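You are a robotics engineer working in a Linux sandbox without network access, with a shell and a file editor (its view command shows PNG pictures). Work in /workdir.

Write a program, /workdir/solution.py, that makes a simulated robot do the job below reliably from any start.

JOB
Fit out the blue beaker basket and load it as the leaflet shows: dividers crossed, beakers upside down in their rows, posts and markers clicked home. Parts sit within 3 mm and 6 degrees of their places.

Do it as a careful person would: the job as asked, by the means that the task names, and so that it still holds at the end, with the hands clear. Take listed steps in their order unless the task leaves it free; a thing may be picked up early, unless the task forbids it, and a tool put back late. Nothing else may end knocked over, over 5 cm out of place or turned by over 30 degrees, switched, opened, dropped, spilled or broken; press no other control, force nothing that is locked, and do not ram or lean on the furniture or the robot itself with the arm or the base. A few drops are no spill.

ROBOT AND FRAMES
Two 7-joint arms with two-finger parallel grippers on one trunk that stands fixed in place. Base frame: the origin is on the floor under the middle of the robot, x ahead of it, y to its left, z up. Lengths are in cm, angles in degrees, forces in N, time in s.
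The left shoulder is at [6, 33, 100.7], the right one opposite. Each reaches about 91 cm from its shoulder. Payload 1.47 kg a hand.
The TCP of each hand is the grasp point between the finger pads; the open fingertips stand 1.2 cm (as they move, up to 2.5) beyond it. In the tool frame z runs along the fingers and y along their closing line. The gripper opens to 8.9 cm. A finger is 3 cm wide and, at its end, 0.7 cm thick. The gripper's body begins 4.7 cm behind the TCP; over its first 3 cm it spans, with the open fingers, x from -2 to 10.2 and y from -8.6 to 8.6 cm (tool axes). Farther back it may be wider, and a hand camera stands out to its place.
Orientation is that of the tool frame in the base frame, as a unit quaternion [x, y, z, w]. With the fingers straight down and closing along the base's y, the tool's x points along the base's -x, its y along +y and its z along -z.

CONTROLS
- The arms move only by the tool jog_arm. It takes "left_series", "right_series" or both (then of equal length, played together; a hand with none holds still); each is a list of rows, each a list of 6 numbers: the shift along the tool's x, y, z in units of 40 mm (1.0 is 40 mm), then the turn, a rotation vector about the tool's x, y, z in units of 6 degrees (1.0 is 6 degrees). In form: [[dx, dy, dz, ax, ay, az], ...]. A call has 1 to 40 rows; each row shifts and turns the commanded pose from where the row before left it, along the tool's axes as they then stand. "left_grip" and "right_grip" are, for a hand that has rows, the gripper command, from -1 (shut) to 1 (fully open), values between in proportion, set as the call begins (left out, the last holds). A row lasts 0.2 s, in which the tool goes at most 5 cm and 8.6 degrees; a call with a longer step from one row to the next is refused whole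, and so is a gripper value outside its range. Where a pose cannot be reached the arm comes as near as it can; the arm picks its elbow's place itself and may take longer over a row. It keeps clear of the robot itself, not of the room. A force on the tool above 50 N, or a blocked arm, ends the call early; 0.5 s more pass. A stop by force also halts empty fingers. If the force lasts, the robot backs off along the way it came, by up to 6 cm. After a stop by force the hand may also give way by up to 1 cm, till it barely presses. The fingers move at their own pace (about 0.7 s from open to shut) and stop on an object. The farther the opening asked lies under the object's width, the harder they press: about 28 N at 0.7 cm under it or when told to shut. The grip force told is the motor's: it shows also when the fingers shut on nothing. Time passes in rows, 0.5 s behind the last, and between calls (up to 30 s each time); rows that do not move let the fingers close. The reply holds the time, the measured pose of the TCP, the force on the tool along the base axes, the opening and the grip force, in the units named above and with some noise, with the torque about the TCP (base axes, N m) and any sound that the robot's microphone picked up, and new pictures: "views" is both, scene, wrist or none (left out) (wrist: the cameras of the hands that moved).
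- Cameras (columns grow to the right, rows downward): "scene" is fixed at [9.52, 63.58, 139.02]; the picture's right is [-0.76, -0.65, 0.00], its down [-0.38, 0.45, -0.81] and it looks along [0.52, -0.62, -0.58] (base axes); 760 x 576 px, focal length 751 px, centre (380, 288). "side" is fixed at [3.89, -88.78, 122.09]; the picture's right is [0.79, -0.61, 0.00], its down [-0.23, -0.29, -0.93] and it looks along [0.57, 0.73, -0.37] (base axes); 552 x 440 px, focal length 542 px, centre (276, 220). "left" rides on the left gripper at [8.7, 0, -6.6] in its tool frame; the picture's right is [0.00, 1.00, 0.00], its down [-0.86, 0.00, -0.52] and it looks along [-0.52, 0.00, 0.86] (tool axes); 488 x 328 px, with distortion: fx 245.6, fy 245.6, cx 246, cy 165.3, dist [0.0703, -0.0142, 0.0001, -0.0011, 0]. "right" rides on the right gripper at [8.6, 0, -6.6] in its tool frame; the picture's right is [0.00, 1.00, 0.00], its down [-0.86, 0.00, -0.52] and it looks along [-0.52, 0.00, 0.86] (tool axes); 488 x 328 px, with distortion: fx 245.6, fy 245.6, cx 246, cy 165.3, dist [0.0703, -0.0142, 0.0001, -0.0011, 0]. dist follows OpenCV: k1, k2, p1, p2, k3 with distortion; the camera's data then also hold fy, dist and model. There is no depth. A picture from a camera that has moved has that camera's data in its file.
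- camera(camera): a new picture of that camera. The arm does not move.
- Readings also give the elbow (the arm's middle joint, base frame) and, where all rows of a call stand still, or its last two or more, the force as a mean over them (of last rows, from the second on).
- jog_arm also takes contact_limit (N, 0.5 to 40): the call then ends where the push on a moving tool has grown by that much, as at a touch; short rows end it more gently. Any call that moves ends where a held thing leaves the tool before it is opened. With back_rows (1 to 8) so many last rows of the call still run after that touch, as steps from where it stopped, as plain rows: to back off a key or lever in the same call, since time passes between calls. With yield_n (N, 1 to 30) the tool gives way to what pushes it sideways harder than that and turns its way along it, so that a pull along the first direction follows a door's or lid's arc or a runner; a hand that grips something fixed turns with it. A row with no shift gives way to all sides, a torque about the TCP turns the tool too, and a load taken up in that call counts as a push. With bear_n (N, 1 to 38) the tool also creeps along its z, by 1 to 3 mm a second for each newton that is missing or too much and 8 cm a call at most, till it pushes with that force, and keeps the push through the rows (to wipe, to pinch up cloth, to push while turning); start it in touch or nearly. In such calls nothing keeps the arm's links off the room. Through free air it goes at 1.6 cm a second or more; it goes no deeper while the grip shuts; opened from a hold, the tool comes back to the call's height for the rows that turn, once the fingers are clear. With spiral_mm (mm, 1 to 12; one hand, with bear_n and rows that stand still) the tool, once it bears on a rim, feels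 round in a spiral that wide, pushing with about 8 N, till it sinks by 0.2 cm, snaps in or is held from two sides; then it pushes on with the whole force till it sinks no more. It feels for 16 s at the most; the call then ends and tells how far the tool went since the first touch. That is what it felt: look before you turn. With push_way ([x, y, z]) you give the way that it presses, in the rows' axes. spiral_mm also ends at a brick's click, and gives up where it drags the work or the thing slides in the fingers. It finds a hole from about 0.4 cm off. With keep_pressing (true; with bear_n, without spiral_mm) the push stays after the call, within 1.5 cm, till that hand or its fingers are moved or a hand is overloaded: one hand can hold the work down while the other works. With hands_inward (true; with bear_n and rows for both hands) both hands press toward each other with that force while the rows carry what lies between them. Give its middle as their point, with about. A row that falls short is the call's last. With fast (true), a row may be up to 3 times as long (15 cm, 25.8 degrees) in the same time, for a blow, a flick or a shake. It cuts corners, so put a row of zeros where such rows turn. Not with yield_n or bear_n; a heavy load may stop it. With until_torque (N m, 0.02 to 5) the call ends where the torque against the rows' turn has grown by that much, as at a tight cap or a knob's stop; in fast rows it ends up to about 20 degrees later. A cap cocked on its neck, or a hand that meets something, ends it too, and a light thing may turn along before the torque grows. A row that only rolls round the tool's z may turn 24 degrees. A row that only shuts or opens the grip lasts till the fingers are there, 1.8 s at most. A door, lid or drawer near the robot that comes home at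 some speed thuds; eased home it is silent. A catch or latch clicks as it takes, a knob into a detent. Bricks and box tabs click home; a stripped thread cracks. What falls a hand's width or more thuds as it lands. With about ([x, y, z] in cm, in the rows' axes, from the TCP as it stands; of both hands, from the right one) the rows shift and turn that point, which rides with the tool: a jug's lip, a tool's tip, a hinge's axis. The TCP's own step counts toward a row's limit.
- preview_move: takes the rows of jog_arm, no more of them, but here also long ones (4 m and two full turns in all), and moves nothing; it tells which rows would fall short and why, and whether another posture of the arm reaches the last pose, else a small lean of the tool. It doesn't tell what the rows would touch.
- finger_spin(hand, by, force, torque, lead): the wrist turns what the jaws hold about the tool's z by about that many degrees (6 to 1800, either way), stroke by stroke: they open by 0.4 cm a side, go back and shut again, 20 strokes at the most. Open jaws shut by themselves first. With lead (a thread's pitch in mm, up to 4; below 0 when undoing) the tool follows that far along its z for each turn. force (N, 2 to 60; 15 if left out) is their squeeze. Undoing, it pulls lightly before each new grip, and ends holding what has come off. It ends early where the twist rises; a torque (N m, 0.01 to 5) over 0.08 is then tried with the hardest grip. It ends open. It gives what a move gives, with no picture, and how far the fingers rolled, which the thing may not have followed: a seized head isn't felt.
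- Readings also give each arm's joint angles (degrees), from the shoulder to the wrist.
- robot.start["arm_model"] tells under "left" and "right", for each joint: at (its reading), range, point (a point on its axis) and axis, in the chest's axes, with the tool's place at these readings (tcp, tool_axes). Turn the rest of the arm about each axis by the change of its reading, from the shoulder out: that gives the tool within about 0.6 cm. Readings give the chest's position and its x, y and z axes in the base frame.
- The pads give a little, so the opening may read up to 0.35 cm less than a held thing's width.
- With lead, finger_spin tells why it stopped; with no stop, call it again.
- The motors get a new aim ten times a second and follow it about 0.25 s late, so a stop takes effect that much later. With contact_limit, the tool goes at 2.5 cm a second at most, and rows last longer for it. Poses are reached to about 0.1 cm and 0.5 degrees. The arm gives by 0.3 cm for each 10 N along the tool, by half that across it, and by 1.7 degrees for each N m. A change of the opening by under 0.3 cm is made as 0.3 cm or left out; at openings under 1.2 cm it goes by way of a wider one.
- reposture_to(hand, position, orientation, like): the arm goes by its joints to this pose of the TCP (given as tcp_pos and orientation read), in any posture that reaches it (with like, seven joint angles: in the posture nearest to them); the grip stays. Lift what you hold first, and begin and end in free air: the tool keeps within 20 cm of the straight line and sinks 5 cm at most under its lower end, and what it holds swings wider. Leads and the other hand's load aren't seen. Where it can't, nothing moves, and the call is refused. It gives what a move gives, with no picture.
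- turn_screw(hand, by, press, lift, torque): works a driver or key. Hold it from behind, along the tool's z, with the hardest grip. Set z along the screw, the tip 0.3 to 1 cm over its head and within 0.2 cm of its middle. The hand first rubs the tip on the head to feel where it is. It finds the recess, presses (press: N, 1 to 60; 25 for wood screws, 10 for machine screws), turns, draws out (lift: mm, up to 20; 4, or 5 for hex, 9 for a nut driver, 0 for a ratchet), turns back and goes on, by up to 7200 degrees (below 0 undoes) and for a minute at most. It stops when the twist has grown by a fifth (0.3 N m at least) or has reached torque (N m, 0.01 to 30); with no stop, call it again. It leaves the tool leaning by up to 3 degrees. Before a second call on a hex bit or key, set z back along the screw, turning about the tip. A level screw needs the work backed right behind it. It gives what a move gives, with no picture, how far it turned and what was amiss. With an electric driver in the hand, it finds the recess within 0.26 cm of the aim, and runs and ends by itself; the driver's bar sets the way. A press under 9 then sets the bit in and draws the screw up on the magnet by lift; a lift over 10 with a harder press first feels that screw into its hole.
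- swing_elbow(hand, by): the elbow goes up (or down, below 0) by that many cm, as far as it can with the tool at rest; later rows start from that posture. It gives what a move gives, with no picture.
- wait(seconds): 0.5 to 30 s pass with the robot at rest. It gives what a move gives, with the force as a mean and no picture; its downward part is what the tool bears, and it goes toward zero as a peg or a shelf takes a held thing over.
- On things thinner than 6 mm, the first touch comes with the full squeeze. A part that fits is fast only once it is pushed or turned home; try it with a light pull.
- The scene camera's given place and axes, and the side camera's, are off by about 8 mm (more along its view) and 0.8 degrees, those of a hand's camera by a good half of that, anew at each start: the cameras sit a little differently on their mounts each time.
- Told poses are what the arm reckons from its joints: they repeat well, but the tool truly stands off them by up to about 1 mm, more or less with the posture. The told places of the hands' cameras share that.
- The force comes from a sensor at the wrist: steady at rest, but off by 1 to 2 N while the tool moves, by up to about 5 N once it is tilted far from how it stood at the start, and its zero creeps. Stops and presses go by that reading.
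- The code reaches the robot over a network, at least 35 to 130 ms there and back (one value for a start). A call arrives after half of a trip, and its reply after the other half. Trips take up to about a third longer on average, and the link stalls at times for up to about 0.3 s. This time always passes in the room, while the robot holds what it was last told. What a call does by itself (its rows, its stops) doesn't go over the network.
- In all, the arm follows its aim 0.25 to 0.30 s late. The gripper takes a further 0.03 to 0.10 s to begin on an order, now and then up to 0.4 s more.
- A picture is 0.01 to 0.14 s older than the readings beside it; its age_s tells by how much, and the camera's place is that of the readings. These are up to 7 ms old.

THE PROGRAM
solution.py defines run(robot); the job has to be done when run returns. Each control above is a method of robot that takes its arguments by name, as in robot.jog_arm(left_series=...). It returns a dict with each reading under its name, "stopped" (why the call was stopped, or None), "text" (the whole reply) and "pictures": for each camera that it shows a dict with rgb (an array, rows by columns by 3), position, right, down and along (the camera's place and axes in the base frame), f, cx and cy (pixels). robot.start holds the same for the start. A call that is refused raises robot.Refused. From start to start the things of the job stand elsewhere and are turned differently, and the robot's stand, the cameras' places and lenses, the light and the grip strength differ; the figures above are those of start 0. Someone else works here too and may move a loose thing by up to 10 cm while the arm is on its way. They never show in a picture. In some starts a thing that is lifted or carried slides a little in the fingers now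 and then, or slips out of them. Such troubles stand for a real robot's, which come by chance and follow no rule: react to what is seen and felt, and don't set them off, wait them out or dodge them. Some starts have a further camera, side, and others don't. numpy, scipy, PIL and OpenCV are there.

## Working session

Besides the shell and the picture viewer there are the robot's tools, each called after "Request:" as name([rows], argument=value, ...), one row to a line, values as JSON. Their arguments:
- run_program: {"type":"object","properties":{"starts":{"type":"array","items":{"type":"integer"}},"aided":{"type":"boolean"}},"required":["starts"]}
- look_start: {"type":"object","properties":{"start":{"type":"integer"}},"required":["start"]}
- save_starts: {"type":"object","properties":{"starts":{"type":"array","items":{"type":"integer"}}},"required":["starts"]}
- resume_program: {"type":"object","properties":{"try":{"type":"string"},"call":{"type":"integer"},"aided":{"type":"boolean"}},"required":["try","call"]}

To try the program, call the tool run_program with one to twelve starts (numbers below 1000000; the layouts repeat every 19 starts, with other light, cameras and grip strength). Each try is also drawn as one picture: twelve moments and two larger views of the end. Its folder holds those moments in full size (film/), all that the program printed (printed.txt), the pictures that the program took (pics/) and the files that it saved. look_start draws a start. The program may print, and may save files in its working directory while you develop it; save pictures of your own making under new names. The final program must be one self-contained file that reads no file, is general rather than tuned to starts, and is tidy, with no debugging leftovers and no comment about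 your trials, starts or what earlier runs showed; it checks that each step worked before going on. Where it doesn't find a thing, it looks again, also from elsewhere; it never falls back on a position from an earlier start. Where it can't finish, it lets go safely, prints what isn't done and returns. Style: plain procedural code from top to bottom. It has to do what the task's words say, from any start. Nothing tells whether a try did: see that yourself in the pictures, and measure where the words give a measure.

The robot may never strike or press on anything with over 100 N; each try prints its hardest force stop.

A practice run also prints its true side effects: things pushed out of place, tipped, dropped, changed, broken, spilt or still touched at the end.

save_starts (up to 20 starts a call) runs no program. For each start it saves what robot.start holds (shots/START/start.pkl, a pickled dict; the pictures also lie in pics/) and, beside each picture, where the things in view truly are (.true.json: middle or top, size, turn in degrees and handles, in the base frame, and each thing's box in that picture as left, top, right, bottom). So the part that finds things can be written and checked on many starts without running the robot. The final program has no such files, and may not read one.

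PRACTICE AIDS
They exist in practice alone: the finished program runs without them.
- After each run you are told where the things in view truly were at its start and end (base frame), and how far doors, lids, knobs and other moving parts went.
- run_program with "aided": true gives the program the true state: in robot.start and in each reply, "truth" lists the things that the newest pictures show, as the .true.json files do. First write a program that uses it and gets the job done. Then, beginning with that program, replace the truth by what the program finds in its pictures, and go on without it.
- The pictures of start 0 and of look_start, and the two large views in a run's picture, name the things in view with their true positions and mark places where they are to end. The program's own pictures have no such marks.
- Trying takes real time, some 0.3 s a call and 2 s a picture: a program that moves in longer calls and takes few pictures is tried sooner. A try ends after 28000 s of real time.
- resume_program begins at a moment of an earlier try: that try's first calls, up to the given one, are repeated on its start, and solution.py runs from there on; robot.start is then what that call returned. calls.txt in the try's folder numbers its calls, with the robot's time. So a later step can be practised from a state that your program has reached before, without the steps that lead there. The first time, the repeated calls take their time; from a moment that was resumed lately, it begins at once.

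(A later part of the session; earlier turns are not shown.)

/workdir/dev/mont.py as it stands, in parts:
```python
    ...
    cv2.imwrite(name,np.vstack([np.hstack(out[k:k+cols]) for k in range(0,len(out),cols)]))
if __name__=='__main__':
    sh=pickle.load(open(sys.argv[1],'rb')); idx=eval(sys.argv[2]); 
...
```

View /workdir/v/a.png

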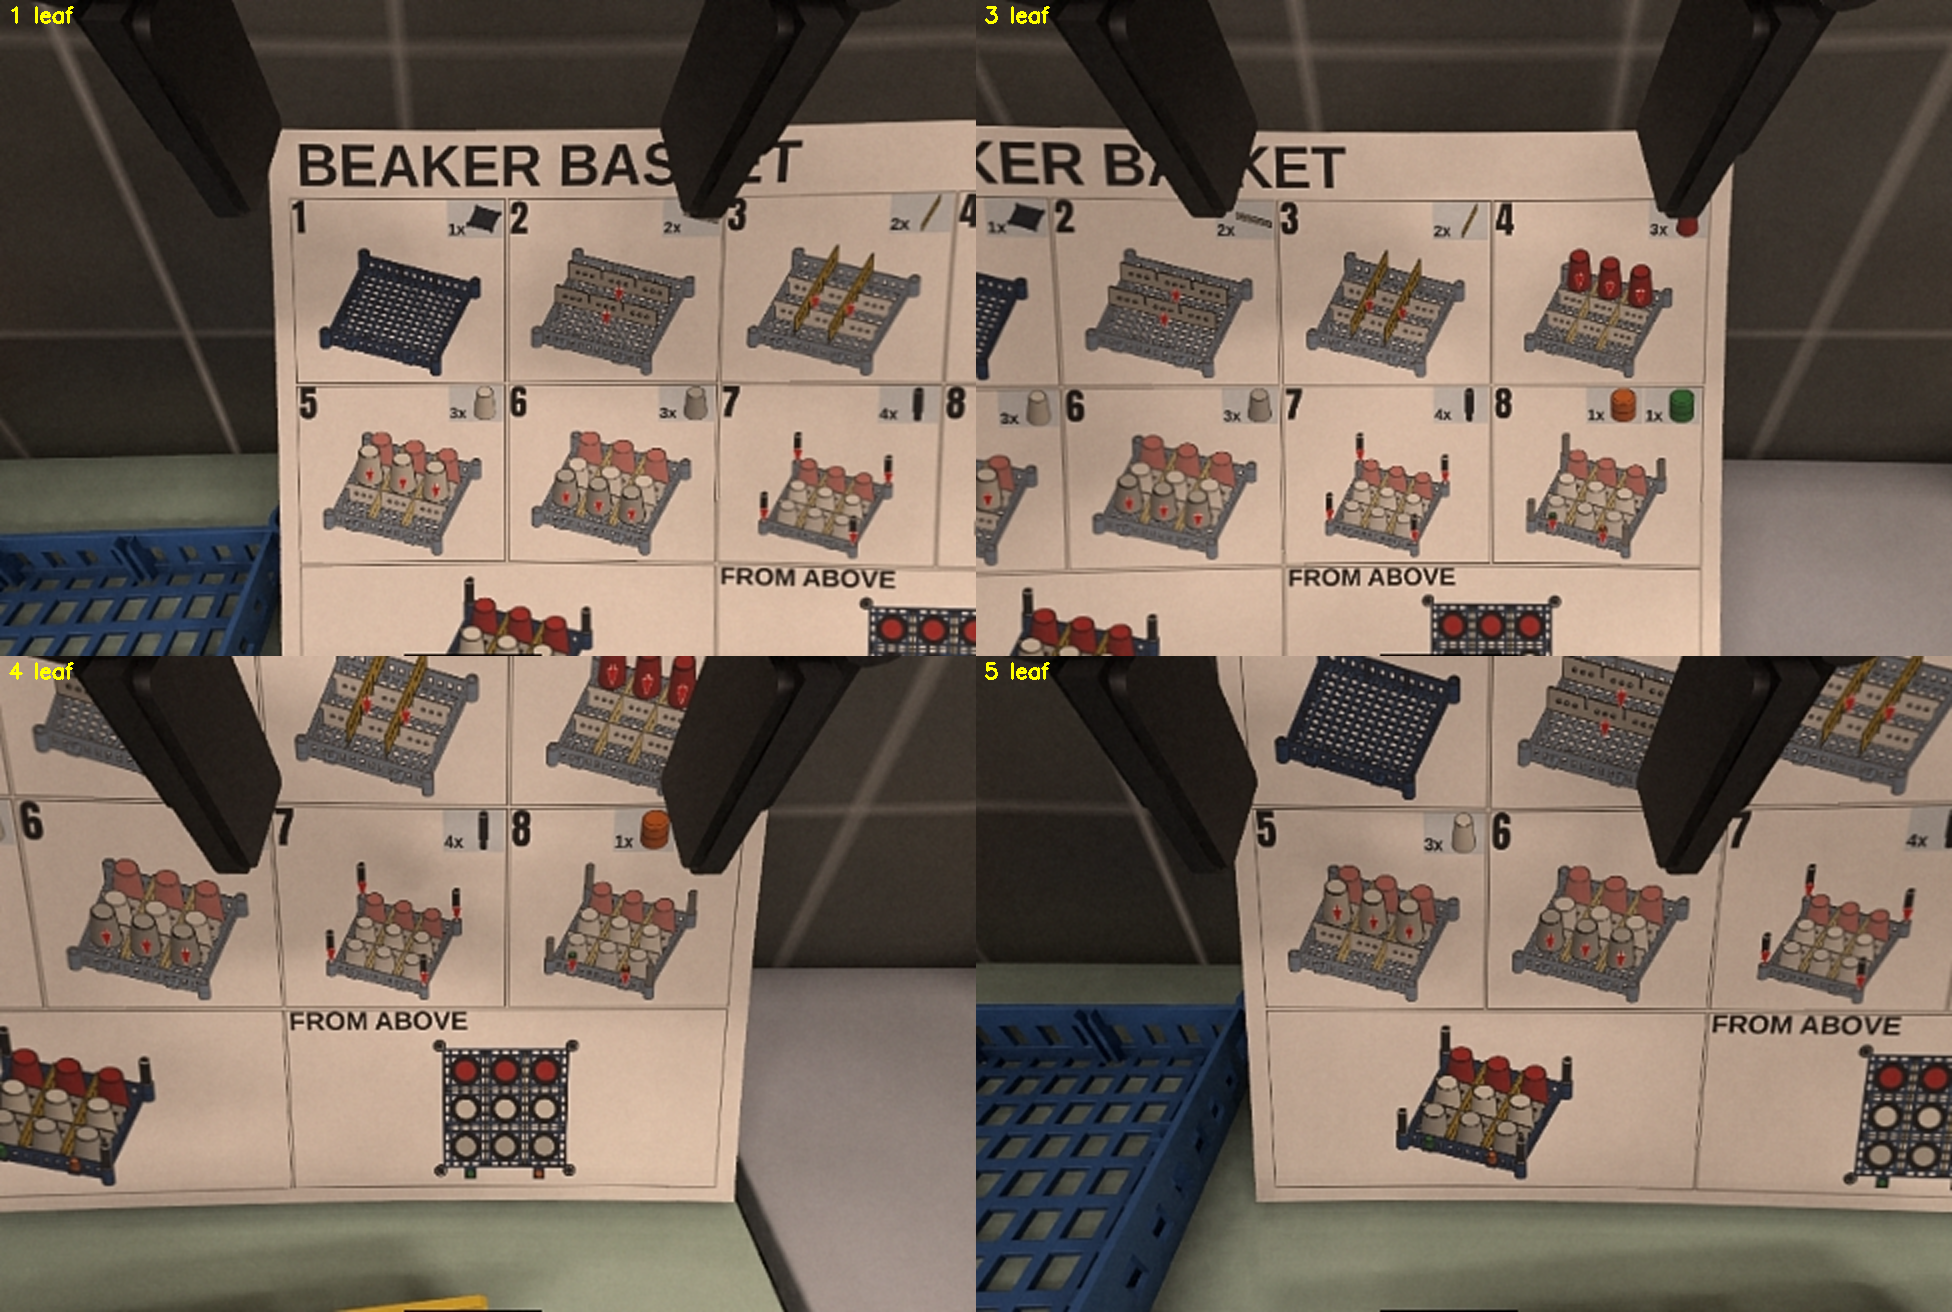

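View /workdir/v/b.png

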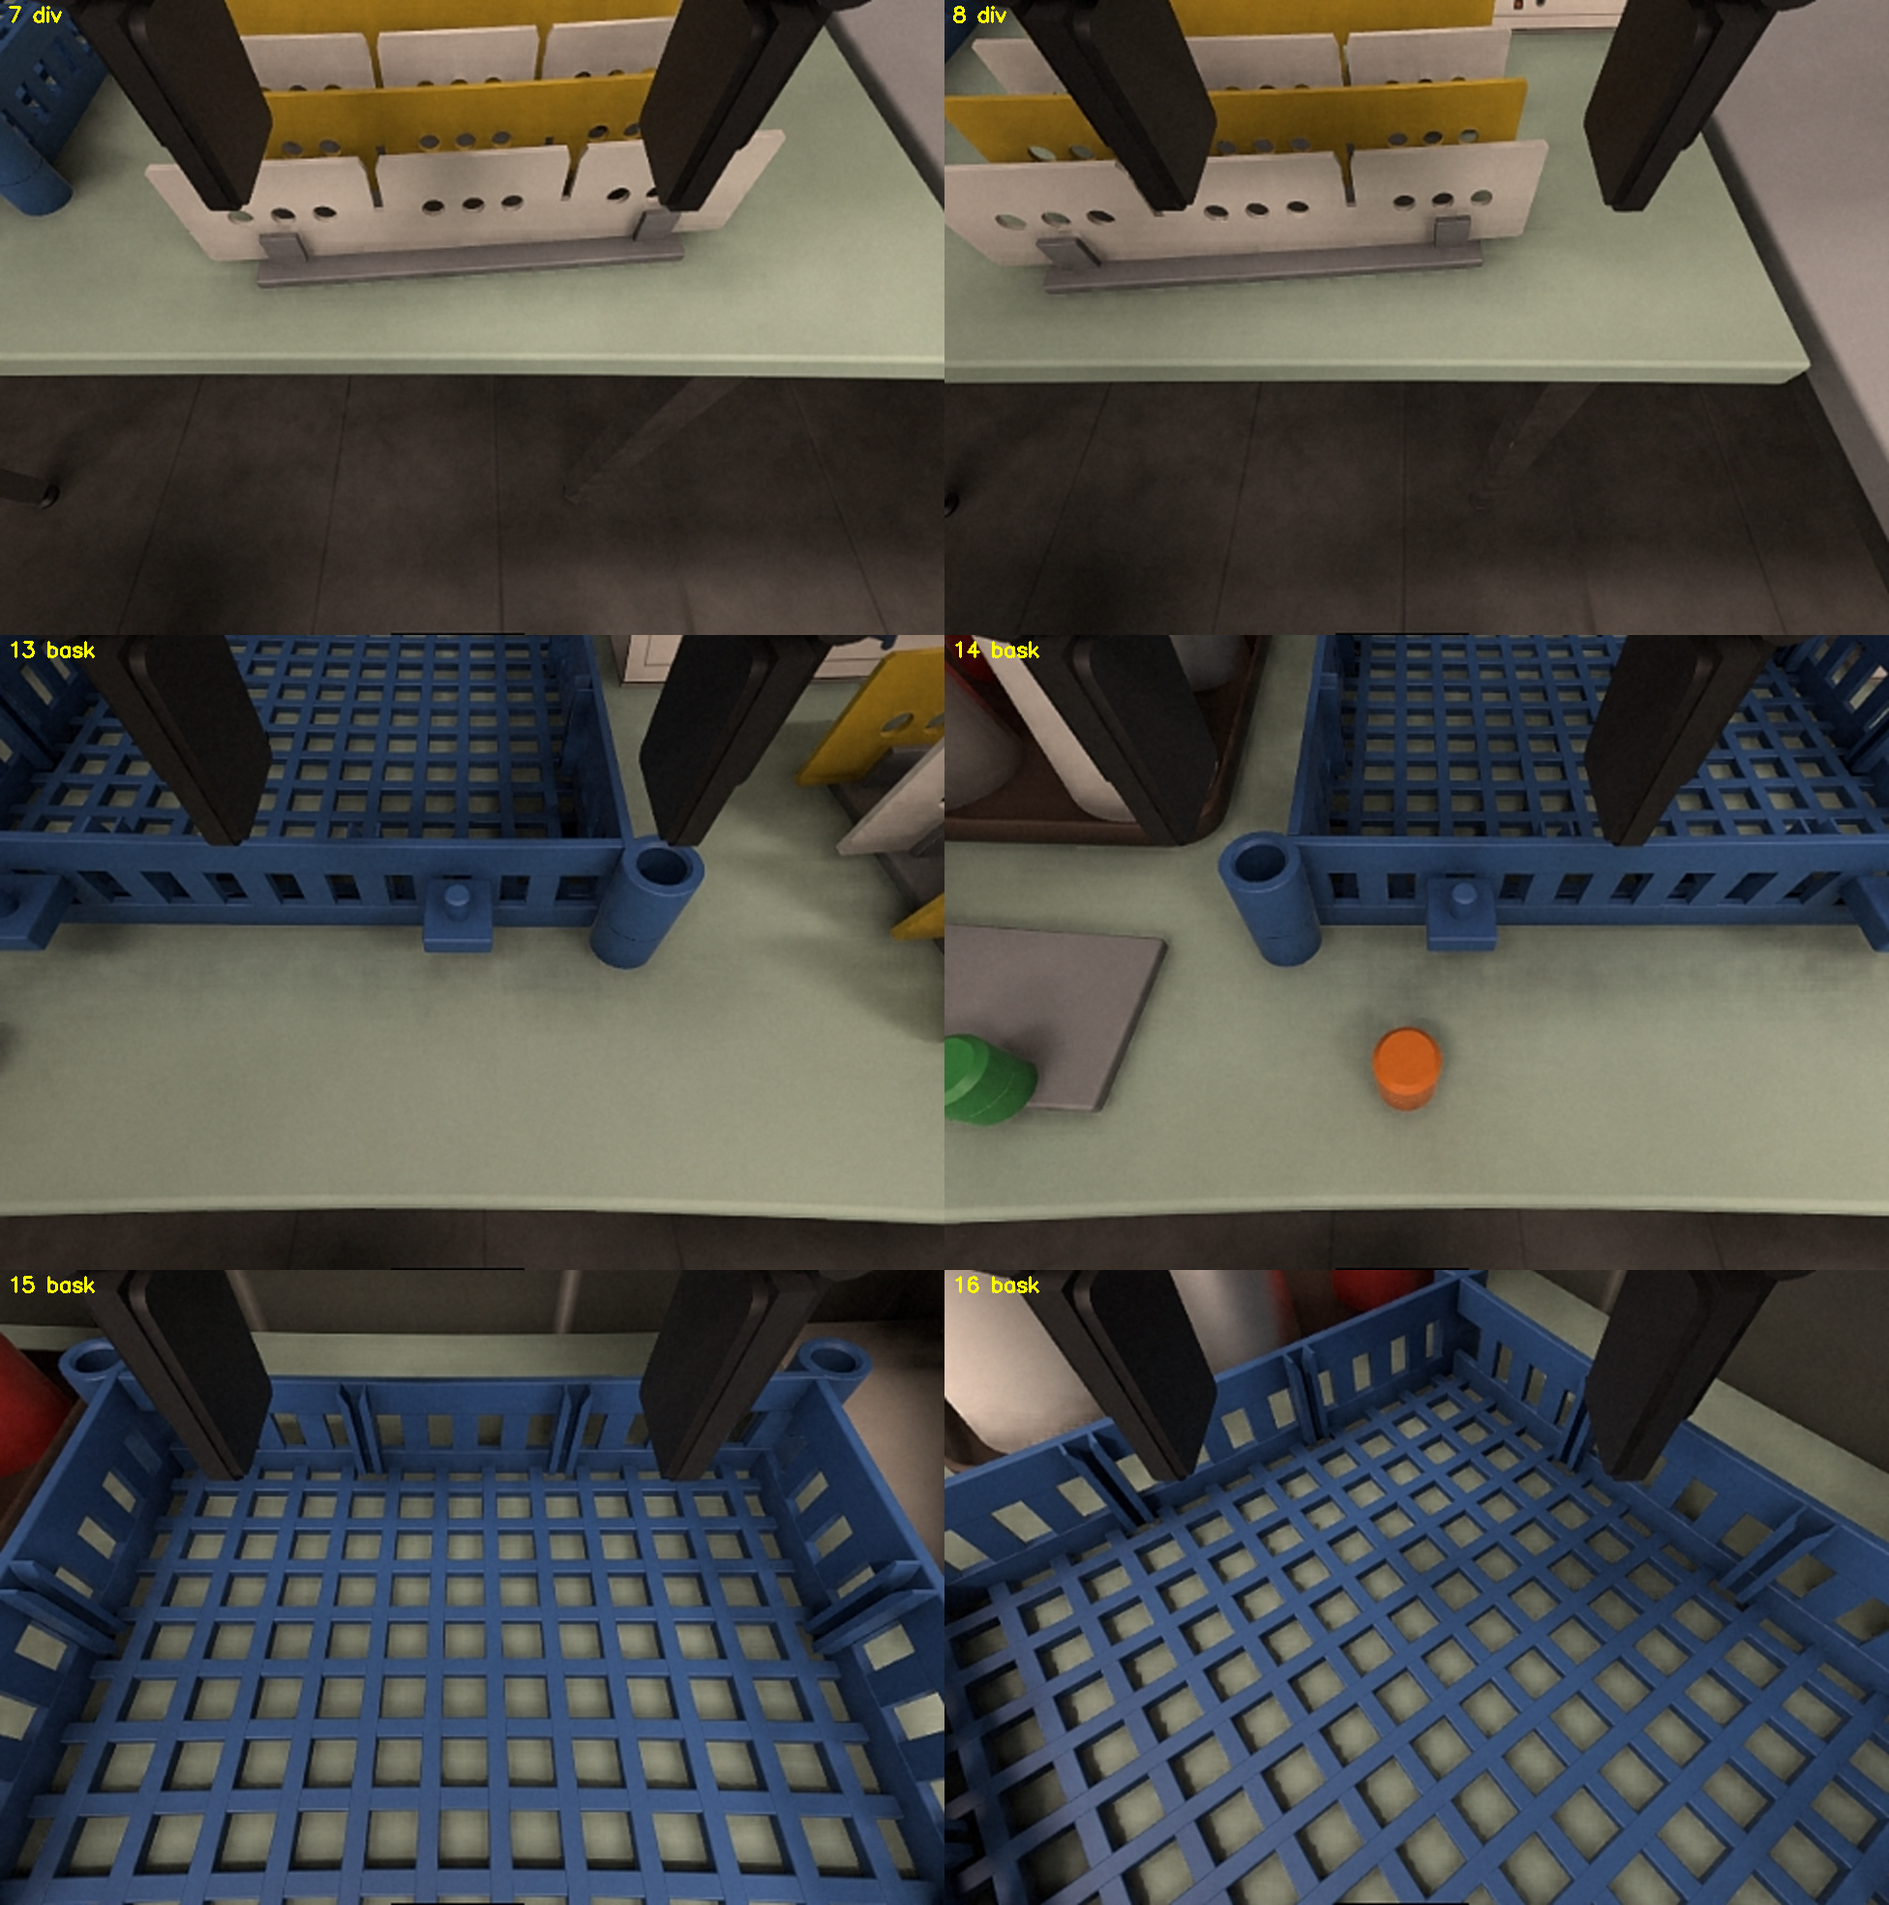

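```bash
cd /workdir; cat > dev/geo.py <<'EOF'
import pickle, numpy as np, cv2
from scipy.spatial.transform import Rotation as Rot
from scipy.optimize import least_squares
from scipy.ndimage import map_coordinates
def axes(p): return np.array([p['right'],p['down'],p['along']],float)
def project(p, X):
    c=(np.asarray(X,float)-p['position'])@axes(p).T
    x=c[...,0]/c[...,2]; y=c[...,1]/c[...,2]
    if 'dist' in p:
        k1,k2,p1,p2,k3=p['dist']; r=x*x+y*y; g=1+r*(k1+r*(k2+r*k3))
        x,y=x*g+2*p1*x*y+p2*(r+2*x*x), y*g+p1*(r+2*y*y)+2*p2*x*y
    return np.stack([p['cx']+p['f']*x,p['cy']+p.get('fy',p['f'])*y],-1)
def rays(p,uv):
    K=np.array([[p['f'],0,p['cx']],[0,p.get('fy',p['f']),p['cy']],[0,0,1]])
    n=cv2.undistortPoints(np.array(uv,float).reshape(-1,1,2),K,np.array(p.get('dist',np.zeros(5)),float)).reshape(-1,2)
    d=np.c_[n,np.ones(len(n))]@axes(p)
    return d/np.linalg.norm(d,axis=1)[:,None]
def hit(p,uv,val,ax=2):
    d=rays(p,uv); return p['position']+d*((val-p['position'][ax])/d[:,ax])[:,None]
def plane_view(p,o,u,v,w,h,s):
    """picture of the plane o + a*u + b*v, a in 0..w (right), b in 0..h (down), s px per cm"""
    a,b=np.meshgrid((np.arange(int(w*s))+.5)/s,(np.arange(int(h*s))+.5)/s)
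    X=np.array(o)+a[...,None]*np.array(u)+b[...,None]*np.array(v)
    uv=project(p,X).astype(np.float32)
    return cv2.remap(p['rgb'],uv[...,0],uv[...,1],cv2.INTER_CUBIC)
def grid(im,s,x0=0,y0=0,sx=1,sy=1,step=1):
    im=np.ascontiguousarray(im)
    h,w=im.shape[:2]
    for k in np.arange(np.ceil(min(x0,x0+sx*w/s)),max(x0,x0+sx*w/s),step):
        c=int(round((k-x0)*sx*s)); cv2.line(im,(c,0),(c,10),(255,255,0),1); cv2.putText(im,f'{k:g}',(c-8,22),0,0.35,(255,255,0),1)
    for k in np.arange(np.ceil(min(y0,y0+sy*h/s)),max(y0,y0+sy*h/s),step):
        c=int(round((k-y0)*sy*s)); cv2.line(im,(0,c),(10,c),(255,255,0),1); cv2.putText(im,f'{k:g}',(12,c+4),0,0.35,(255,255,0),1)
    return im
EOF
python3 -c "
import sys; sys.path.insert(0,'dev')
from geo import *
sh=pickle.load(open('runs/003_start0/shots.pkl','rb'))
for i,p in enumerate(sh):
    if i in (0,5,11,13,16,18,19): print(i,p['cam'],p['R'].T@(p['position']-p['tcp']), np.round(axes(p)@p['R'],4).tolist())
p=sh[11]
im=plane_view(p,[62+17,-5+17,74.8],[0,-1,0],[-1,0,0],34,34,30)
cv2.imwrite('v/a.png',grid(im,30,17,17,-1,-1)[...,::-1])
"
```

```text
0 right [ 8.61934797 -0.04148356 -6.61241406] [[-0.0027, 1.0, 0.0011], [-0.8551, -0.0017, -0.5183], [-0.5182, -0.0023, 0.8552]]
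5 right [ 8.62265087 -0.02152042 -6.6029182 ] [[-0.0018, 1.0, 0.0019], [-0.8556, -0.0005, -0.5177], [-0.5177, -0.0025, 0.8556]]
11 right [ 8.61642961  0.05392232 -6.60620414] [[-0.0008, 1.0, 0.0003], [-0.8557, -0.0004, -0.5174], [-0.5174, -0.0006, 0.8557]]
13 right [ 8.59657817e+00 -2.16860313e-03 -6.56583118e+00] [[-0.0007, 1.0, 0.0024], [-0.8553, 0.0007, -0.518], [-0.518, -0.0025, 0.8553]]
16 right [ 8.6561729  -0.02837395 -6.6154868 ] [[-0.0018, 0.9999, 0.0007], [-0.8563, -0.0012, -0.5164], [-0.5164, -0.0015, 0.8563]]
18 left [ 8.66645091 -0.02677455 -6.59545387] [[-0.0015, 1.0, 0.0015], [-0.8552, -0.0006, -0.5183], [-0.5184, -0.0021, 0.8552]]
19 left [ 8.65688535 -0.03267311 -6.60732689] [[-0.0013, 1.0, 0.0029], [-0.8553, 0.0005, -0.5182], [-0.5182, -0.0031, 0.8553]]
```

View /workdir/v/a.png

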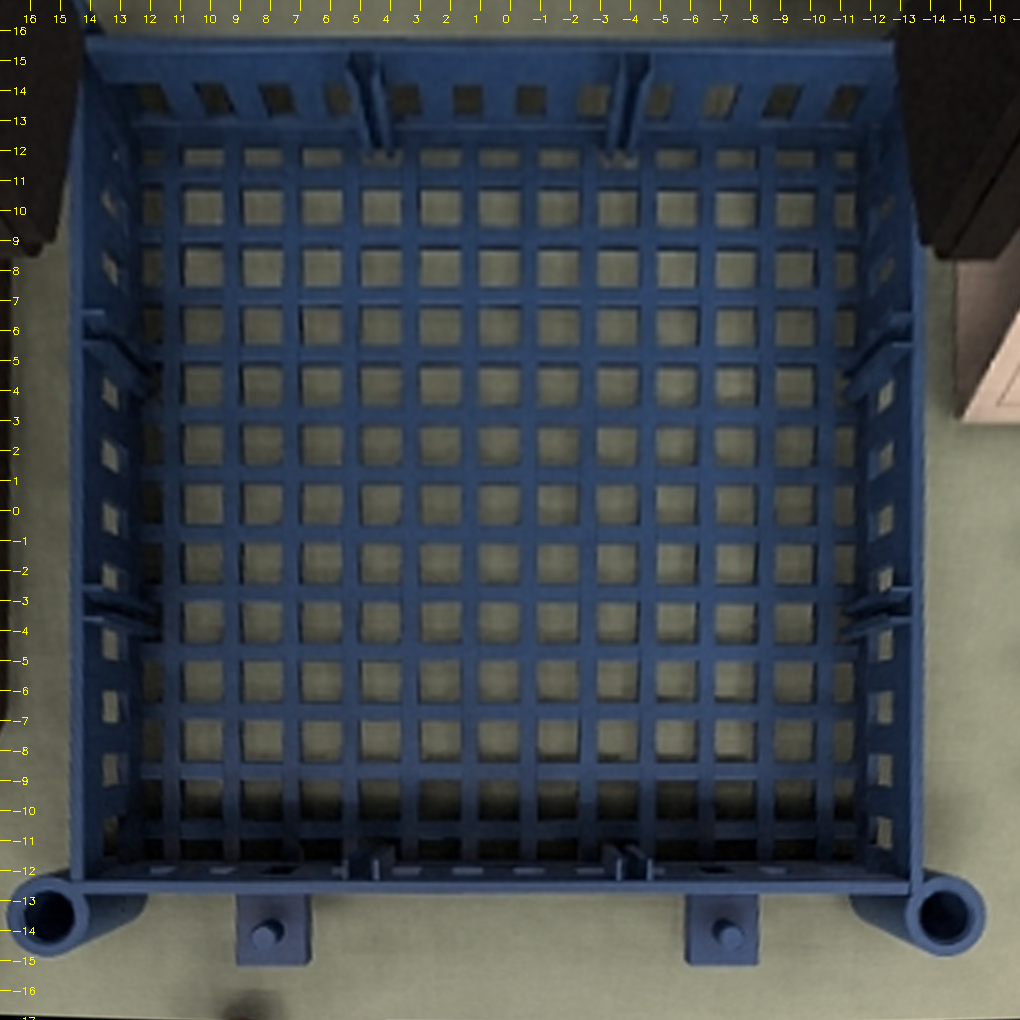

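```bash
cd /workdir; cat > dev/cal1.py <<'EOF'
import sys; sys.path.insert(0,'dev')
from geo import *
sh=pickle.load(open('runs/003_start0/shots.pkl','rb'))
def corrected(p,c):
    A=axes(p); q=dict(p)
    q['position']=p['position']+c[:3]@A
    B=Rot.from_rotvec(np.radians(c[3:6])).as_matrix().T@A
    q['right'],q['down'],q['along']=B
    return q
def feat(p):
    im=p['rgb'].astype(np.float32)
    return (im[...,0]+im[...,1]*0.5-1.2*im[...,2])/(im.sum(-1)+30)*3
def place(b,P):
    a=np.radians(b[2]); R=np.array([[np.cos(a),-np.sin(a),0],[np.sin(a),np.cos(a),0],[0,0,1]])
    return P@R.T+[b[0],b[1],0]
ij=np.array([(i,j) for i in range(-5,6) for j in range(-5,6)],float)
N=np.array([[1,0],[-1,0],[0,1],[0,-1]],float)
C=np.repeat(ij,4,0); NN=np.tile(N,(len(ij),1))
def model(g,C,NN,low):
    pitch,hw,zt,zb=g[:4]
    return np.c_[C*pitch+NN*hw,np.where(low,zb,zt)]
def measure(p,b,g,reach):
    F=feat(p); 
    cam=place([0,0,-b[2]],(p['position']-[b[0],b[1],0])[None])[0]
    P=model(g,C,NN,False); low=((cam[:2]-P[:,:2])*NN).sum(1)<0
    P=model(g,C,NN,low); T=np.c_[-NN[:,1],NN[:,0],np.zeros(len(P))]
    # wall occlusion
    t=(78.5-P[:,2])/(cam[2]-P[:,2]); W=P[:,:2]+(cam[:2]-P[:,:2])*t[:,None]
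    ok=(np.abs(W).max(1)<11.3)&((place(b,P)-p['position'])@p['along']>5)
    uv=project(p,place(b,P)); d=project(p,place(b,P+T*0.3))-uv; 
    n=np.c_[d[:,1],-d[:,0]]; n/=np.linalg.norm(n,axis=1)[:,None]
    n*=np.sign(((project(p,place(b,P+np.c_[NN,np.zeros(len(P))]*0.1))-uv)*n).sum(1))[:,None]
    ok&=(uv[:,0]>8)&(uv[:,0]<480)&(uv[:,1]>8)&(uv[:,1]<320)
    s=np.arange(-reach-1,reach+1.01,0.25)
    prof=0
    for k in (-0.7,0,0.7):
        q=uv[:,None]+n[:,None]*s[None,:,None]+k*d[:,None]
        prof=prof+map_coordinates(F,[q[...,1],q[...,0]],order=1,mode='nearest')/3
    gr=prof[:,:-8]-prof[:,8:]; ss=s[4:-4]
    k=gr.argmax(1); m=gr.max(1); w=np.maximum(gr-0.6*m[:,None],0)*(np.abs(ss[None]-ss[k][:,None])<2); off=(w*ss).sum(1)/(w.sum(1)+1e-9)
    ok&=(m>0.15)&(k>0)&(k<len(ss)-1)
    # fingers
    ok&=~((uv[:,1]>215)&(np.abs(uv[:,0]-246)>85))
    return C[ok],NN[ok],low[ok],(uv+n*off[:,None])[ok],n[ok]
if __name__=='__main__':
    idx=[10,11,12,13,14,15,16]
    x=np.r_[np.zeros(6),62.2,-4.8,0, 2,0.7,74.5,74.1, 0]
    for it,reach in enumerate([6,5,4,3,2,2,2]):
        use=idx[:3] if it<2 else idx
        obs=[measure(corrected(sh[i],x),x[6:9],x[9:],reach) for i in use]
        def res(x,parts=False):
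            r=[((project(corrected(sh[i],x),place(x[6:9],model(x[9:],c,n,low)))-uv)*nn).sum(1)+x[13] for i,(c,n,low,uv,nn) in zip(use,obs)]
            if parts: return r
            return np.r_[np.concatenate(r),x[:3]/0.5*0.3,x[3:6]/0.5*0.3,(x[9]-2)*(1000 if it<3 else 0),(x[11:13]-[74.5,74.1])*(100 if it<3 else 0)]
        x=least_squares(res,x,loss='soft_l1',f_scale=0.4).x
        print(np.round(x,3),[(len(r),round(float(np.median(np.abs(r))),2)) for r in res(x,True)])
    pickle.dump(x,open('dev/cal003.pkl','wb'))
EOF
python3 dev/cal1.py
```

```text
Traceback (most recent call last):
  File "/workdir/dev/cal1.py", line 50, in <module>
    obs=[measure(corrected(sh[i],x),x[6:9],x[9:],reach) for i in use]
         ~~~~~~~^^^^^^^^^^^^^^^^^^^^^^^^^^^^^^^^^^^^^^^
  File "/workdir/dev/cal1.py", line 25, in measure
    P=model(g,C,NN,False); low=((cam[:2]-P[:,:2])*NN).sum(1)<0
  File "/workdir/dev/cal1.py", line 21, in model
    return np.c_[C*pitch+NN*hw,np.where(low,zb,zt)]
           ~~~~~^^^^^^^^^^^^^^^^^^^^^^^^^^^^^^^^^^^
ValueError: all the input array dimensions except for the concatenation axis must match exactly, but along dimension 0, the array at index 0 has size 484 and the array at index 1 has size 1
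```

```bash
cd /workdir; sed -i 's/np.where(low,zb,zt)\]/np.where(low,zb,zt)*np.ones(len(C))]/' dev/cal1.py; python3 dev/cal1.py
```

```text
[-3.2800e-01  6.4300e-01  1.8100e-01  3.7100e-01 -2.0000e-03 -6.3100e-01
  6.2766e+01 -4.9770e+00  5.4300e-01  2.0000e+00  6.3900e-01  7.4489e+01
  7.4103e+01  5.3400e-01] [(439, 0.11), (484, 0.13), (437, 0.13)]
[-3.2600e-01  6.4900e-01  1.8300e-01  3.7400e-01 -1.0000e-02 -6.2600e-01
  6.2771e+01 -4.9800e+00  5.3900e-01  2.0000e+00  6.4100e-01  7.4490e+01
  7.4103e+01  5.3800e-01] [(439, 0.1), (484, 0.12), (436, 0.13)]
[-3.4700e-01  3.6000e-02  1.1300e-01 -1.0000e-01 -1.7700e-01 -3.6800e-01
  6.2466e+01 -5.1040e+00  2.0700e-01  2.0030e+00  6.8600e-01  7.4425e+01
  7.4103e+01  1.5000e-01] [(439, 0.17), (484, 0.23), (436, 0.32), (172, 0.23), (138, 0.79), (218, 0.22), (187, 0.19)]
[-3.0600e-01 -1.1500e-01  8.6000e-02 -1.2300e-01 -1.8300e-01 -3.3200e-01
  6.2345e+01 -5.0640e+00  1.6800e-01  2.0060e+00  7.0000e-01  7.4352e+01
  7.4056e+01  1.7000e-02] [(439, 0.19), (484, 0.26), (425, 0.33), (171, 0.21), (152, 0.64), (308, 0.22), (352, 0.18)]
[-3.0100e-01 -1.0900e-01  7.1000e-02 -1.0700e-01 -1.8700e-01 -3.3500e-01
  6.2340e+01 -5.0600e+00  1.7100e-01  2.0060e+00  7.0200e-01  7.4363e+01
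  7.4061e+01  1.5000e-02] [(439, 0.2), (484, 0.25), (425, 0.33), (170, 0.21), (152, 0.66), (308, 0.23), (370, 0.16)]
[-3.0100e-01 -1.0900e-01  7.1000e-02 -1.0700e-01 -1.8700e-01 -3.3500e-01
  6.2340e+01 -5.0600e+00  1.7100e-01  2.0060e+00  7.0200e-01  7.4363e+01
  7.4061e+01  1.5000e-02] [(439, 0.2), (484, 0.25), (425, 0.33), (170, 0.21), (152, 0.66), (308, 0.23), (370, 0.17)]
[-3.0100e-01 -1.0900e-01  7.1000e-02 -1.0700e-01 -1.8700e-01 -3.3500e-01
  6.2340e+01 -5.0600e+00  1.7100e-01  2.0060e+00  7.0200e-01  7.4363e+01
  7.4061e+01  1.5000e-02] [(439, 0.2), (484, 0.25), (425, 0.33), (170, 0.21), (152, 0.66), (308, 0.23), (370, 0.17)]
```

```bash
cd /workdir; cat > dev/cal2.py <<'EOF'
import sys; sys.path.insert(0,'dev')
from cal1 import *
np.set_printoptions(suppress=True,linewidth=200)
x0=pickle.load(open('dev/cal003.pkl','rb'))
idx=[10,11,12,13,14,15,16]
b=[62.15,-5,0]
base=[corrected(sh[i],x0) for i in idx]
for p in base:
    p['position']=p['position']-[0.19,-0.06,0]
x=np.r_[np.zeros(6*len(idx)),2,0.7,74.4,74.05,0]
for reach in (4,3,2,2):
    g=x[-5:]
    obs=[measure(corrected(p,x[6*k:6*k+6]),b,g,reach) for k,p in enumerate(base)]
    def res(x,parts=False):
        r=[((project(corrected(p,x[6*k:6*k+6]),place(b,model(x[-5:],c,n,low)))-uv)*nn).sum(1)+x[-1] for k,(p,(c,n,low,uv,nn)) in enumerate(zip(base,obs))]
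        if parts: return r
        return np.r_[np.concatenate(r),x[:-5]*0.3,(x[-5]-2)*1000,(x[-3]-74.4)*1000]
    x=least_squares(res,x,loss='soft_l1',f_scale=0.3).x
    print(np.round(x[-5:],3),[(len(r),round(float(np.median(np.abs(r))),2)) for r in res(x,True)])
cams={}
for k,i in enumerate(idx):
    q=corrected(base[k],x[6*k:6*k+6]); p=sh[i]
    print(i,np.round(axes(p)@(q['position']-p['position']),3),np.round(np.degrees(Rot.from_matrix(axes(p)@axes(q).T).as_rotvec()),2))
    q['position']=q['position']-[62.15,-5,74]; cams[i]=q
pickle.dump(cams,open('dev/cams003.pkl','wb'))
EOF
python3 dev/cal2.py
python3 -c "
import sys; sys.path.insert(0,'dev')
from geo import *
c=pickle.load(open('dev/cams003.pkl','rb'))
def gain(im): return np.clip(im.astype(float)*2.0,0,255).astype(np.uint8)
s=90
a=grid(gain(plane_view(c[13],[-10,-6,4.5],[0,-1,0],[-1,0,0],10,5.5,s)),s,-6,-10,-1,-1)
b=grid(gain(plane_view(c[14],[-10,16,4.5],[0,-1,0],[-1,0,0],10,5.5,s)),s,16,-10,-1,-1)
d=grid(gain(plane_view(c[15],[11.5,7,5],[0,-1,0],[0,0,-1],10,5.5,s)),s,7,5,-1,-1)
e=grid(gain(plane_view(c[15],[7,16,4.5],[0,-1,0],[-1,0,0],10,5.5,s)),s,16,7,-1,-1)
cv2.imwrite('v/a.png',np.vstack([np.hstack([a,b]),np.hstack([d,e])])[...,::-1])
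"
```

```text
[ 2.     0.7   74.4   74.08   0.038] [(439, 0.09), (484, 0.1), (425, 0.08), (169, 0.11), (150, 0.13), (308, 0.13), (370, 0.09)]
[ 2.     0.7   74.4   74.08   0.036] [(438, 0.09), (484, 0.1), (426, 0.08), (165, 0.12), (153, 0.12), (308, 0.13), (370, 0.08)]
[ 2.     0.7   74.4   74.08   0.036] [(438, 0.09), (484, 0.1), (426, 0.08), (165, 0.12), (153, 0.12), (308, 0.13), (370, 0.08)]
[ 2.     0.7   74.4   74.08   0.036] [(438, 0.09), (484, 0.1), (426, 0.08), (165, 0.12), (153, 0.12), (308, 0.13), (370, 0.08)]
10 [-0.125 -0.031  0.121] [ 0.41 -0.34 -0.15]
11 [-0.228 -0.077  0.003] [ 0.18 -0.24 -0.14]
12 [-0.222  0.026  0.011] [ 0.23 -0.1  -0.06]
13 [-0.223 -0.088  0.062] [ 0.22 -0.05 -0.16]
14 [-0.286 -0.083  0.073] [ 0.24 -0.21 -0.13]
15 [-0.29  -0.163  0.019] [ 0.3  -0.08 -0.15]
16 [-0.151 -0.078  0.041] [ 0.15 -0.12 -0.15]
```

View /workdir/v/a.png

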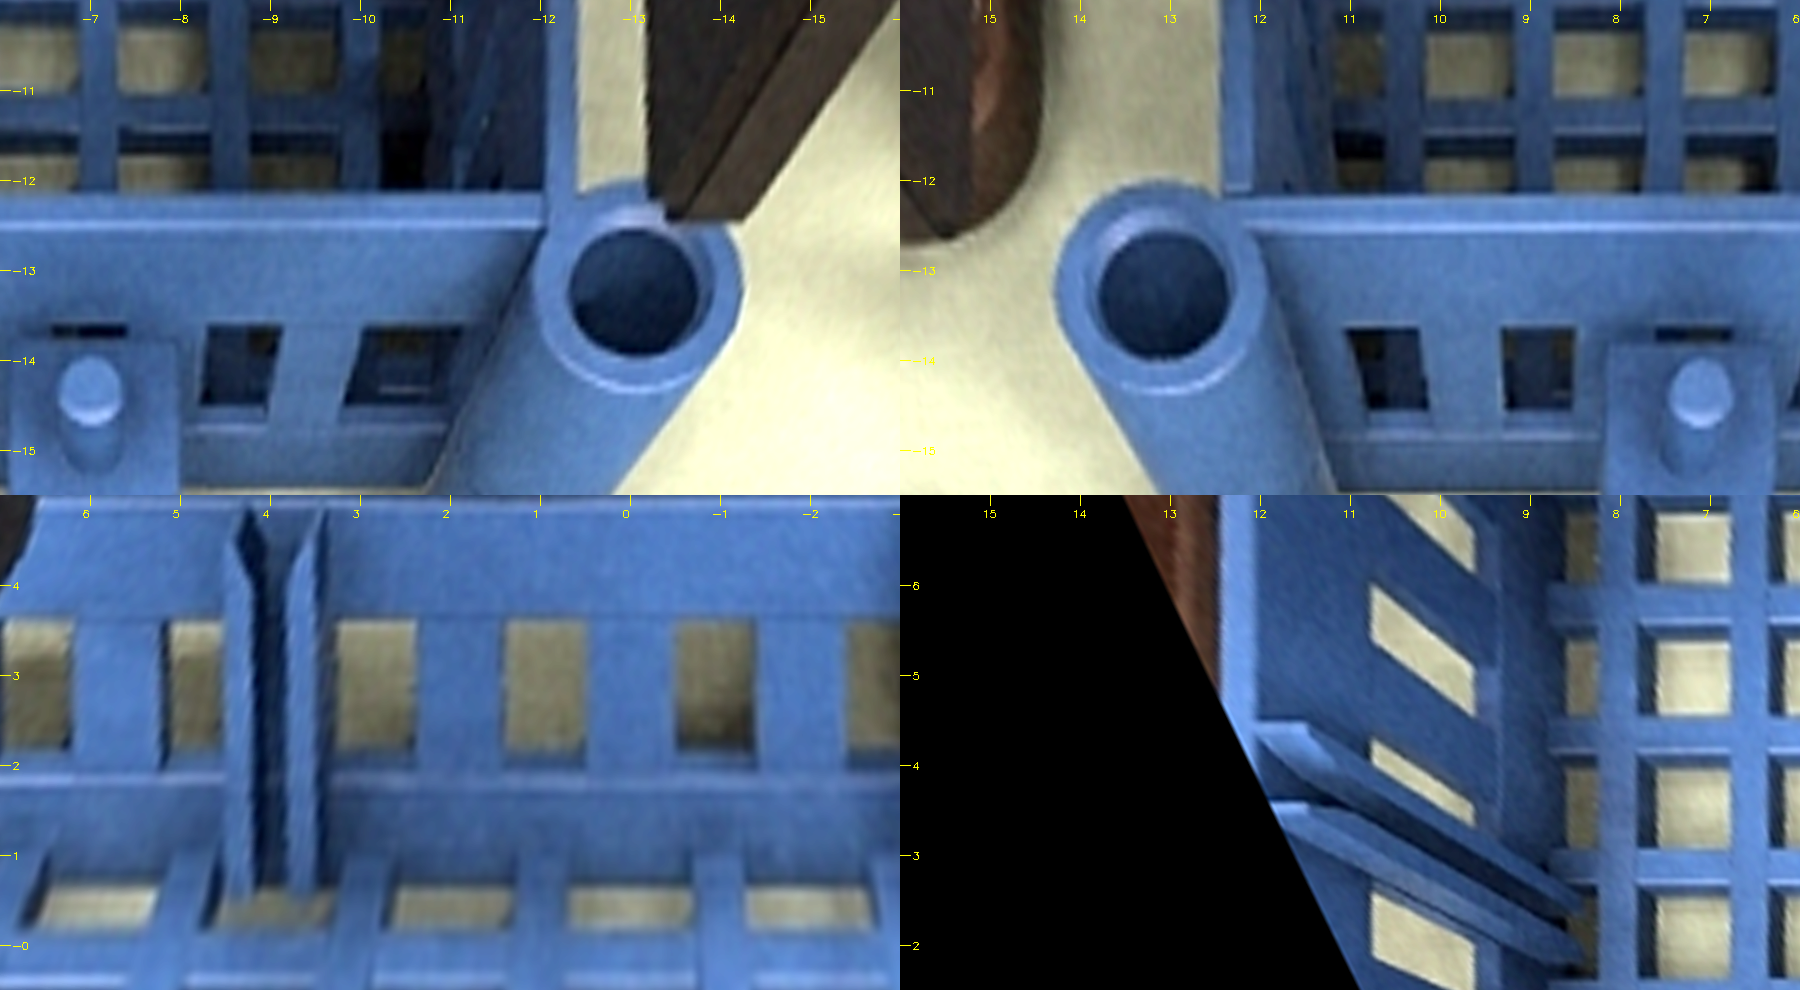

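```bash
cd /workdir; python3 -c "
import sys; sys.path.insert(0,'dev')
from cal1 import *
np.set_printoptions(suppress=True,precision=2)
c=np.array([-0.22,-0.07,0.05,0.24,-0.17,-0.14])
P=[corrected(p,c) for p in sh]
for p in P: p['position']=p['position']-[62.15,-5,74]
def tri(obs):
    A=np.zeros((3,3));b=np.zeros(3)
    for i,uv in obs:
        d=rays(P[i],[uv])[0];M=np.eye(3)-np.outer(d,d);A+=M;b+=M@P[i]['position']
    return np.linalg.solve(A,b)
def m(u,v): return (487-(u%976-0.5)/2, 327-(v%656-0.5)/2)
print('leaflet bottom left',hit(P[5],[m(1257,1200)],0),'bottom right',hit(P[4],[m(733,1201)],0))
print('top left ray',P[1]['position'],rays(P[1],[m(280,130)]), 'top right',P[3]['position'],rays(P[3],[m(1640,131)]))
print('fig 7 corner',tri([(1,m(720,386)),(3,m(1283,385)),(4,m(277,808)),(5,m(1712,806))]))
print('from above corner',tri([(1,m(716,565)),(3,m(1284,565)),(4,m(287,1010)),(5,m(1708,1011))]))
print('4 corner',tri([(1,m(957,190)),(3,m(1494,204))]))
print('table far edge',hit(P[1],[m(100,457)],0),hit(P[5],[m(1100,966)],0))
im=plane_view(P[6],[10,-15,0],[0,-1,0],[-1,0,0],45,35,20)
im2=plane_view(P[20],[25,48,0],[0,-1,0],[-1,0,0],45,35,20)
cv2.imwrite('v/a.png',np.hstack([grid(im2,20,48,25,-1,-1,2),grid(im,20,-15,10,-1,-1,2)])[...,::-1])
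"
python3 - <<'EOF'
import sys; sys.path.insert(0,'/workdir/dev')
from geo import *
out=[]
for st,hand in ((16,'left'),(18,'left'),(2,'left'),(10,'left')):
    s=pickle.load(open(f'/workdir/shots/{st}/start.pkl','rb')); p=s['pictures']['scene']
    t=np.array(s[hand+'_tcp_pos']); 
    print(st,t,p['position'])
    im=plane_view(p,t+[14,0,32],[-1,0,0],[0,0,-1],28,36,16)
    out.append(grid(np.clip(im*1.3,0,255).astype(np.uint8),16,-14,32,1,-1,2))
cv2.imwrite('/workdir/v/b.png',np.hstack(out)[...,::-1])
EOF
```

```text
leaflet bottom left [[  3.09 -15.44   0.  ]] bottom right [[  3.15 -57.78   0.  ]]
top left ray [ -6.09 -25.14  31.94] [[ 0.91  0.35 -0.21]] top right [ -6.21 -45.21  31.83] [[ 0.92 -0.32 -0.21]]
fig 7 corner [ 12.33 -36.57  15.98]
from above corner [  7.58 -36.66   8.54]
4 corner [ 16.63 -46.93  23.64]
table far edge [[22.08  5.39  0.  ]] [[21.69  2.3   0.  ]]
16 [43.39 16.11 99.1 ] [ 30.35  69.4  137.87]
18 [ 42.11  19.18 107.1 ] [ 37.69  66.22 151.28]
2 [29.   65.75 98.87] [ 55.14 126.05 166.79]
10 [ 43.17  29.89 103.31] [ 12.9 -70.5 140.5]
```

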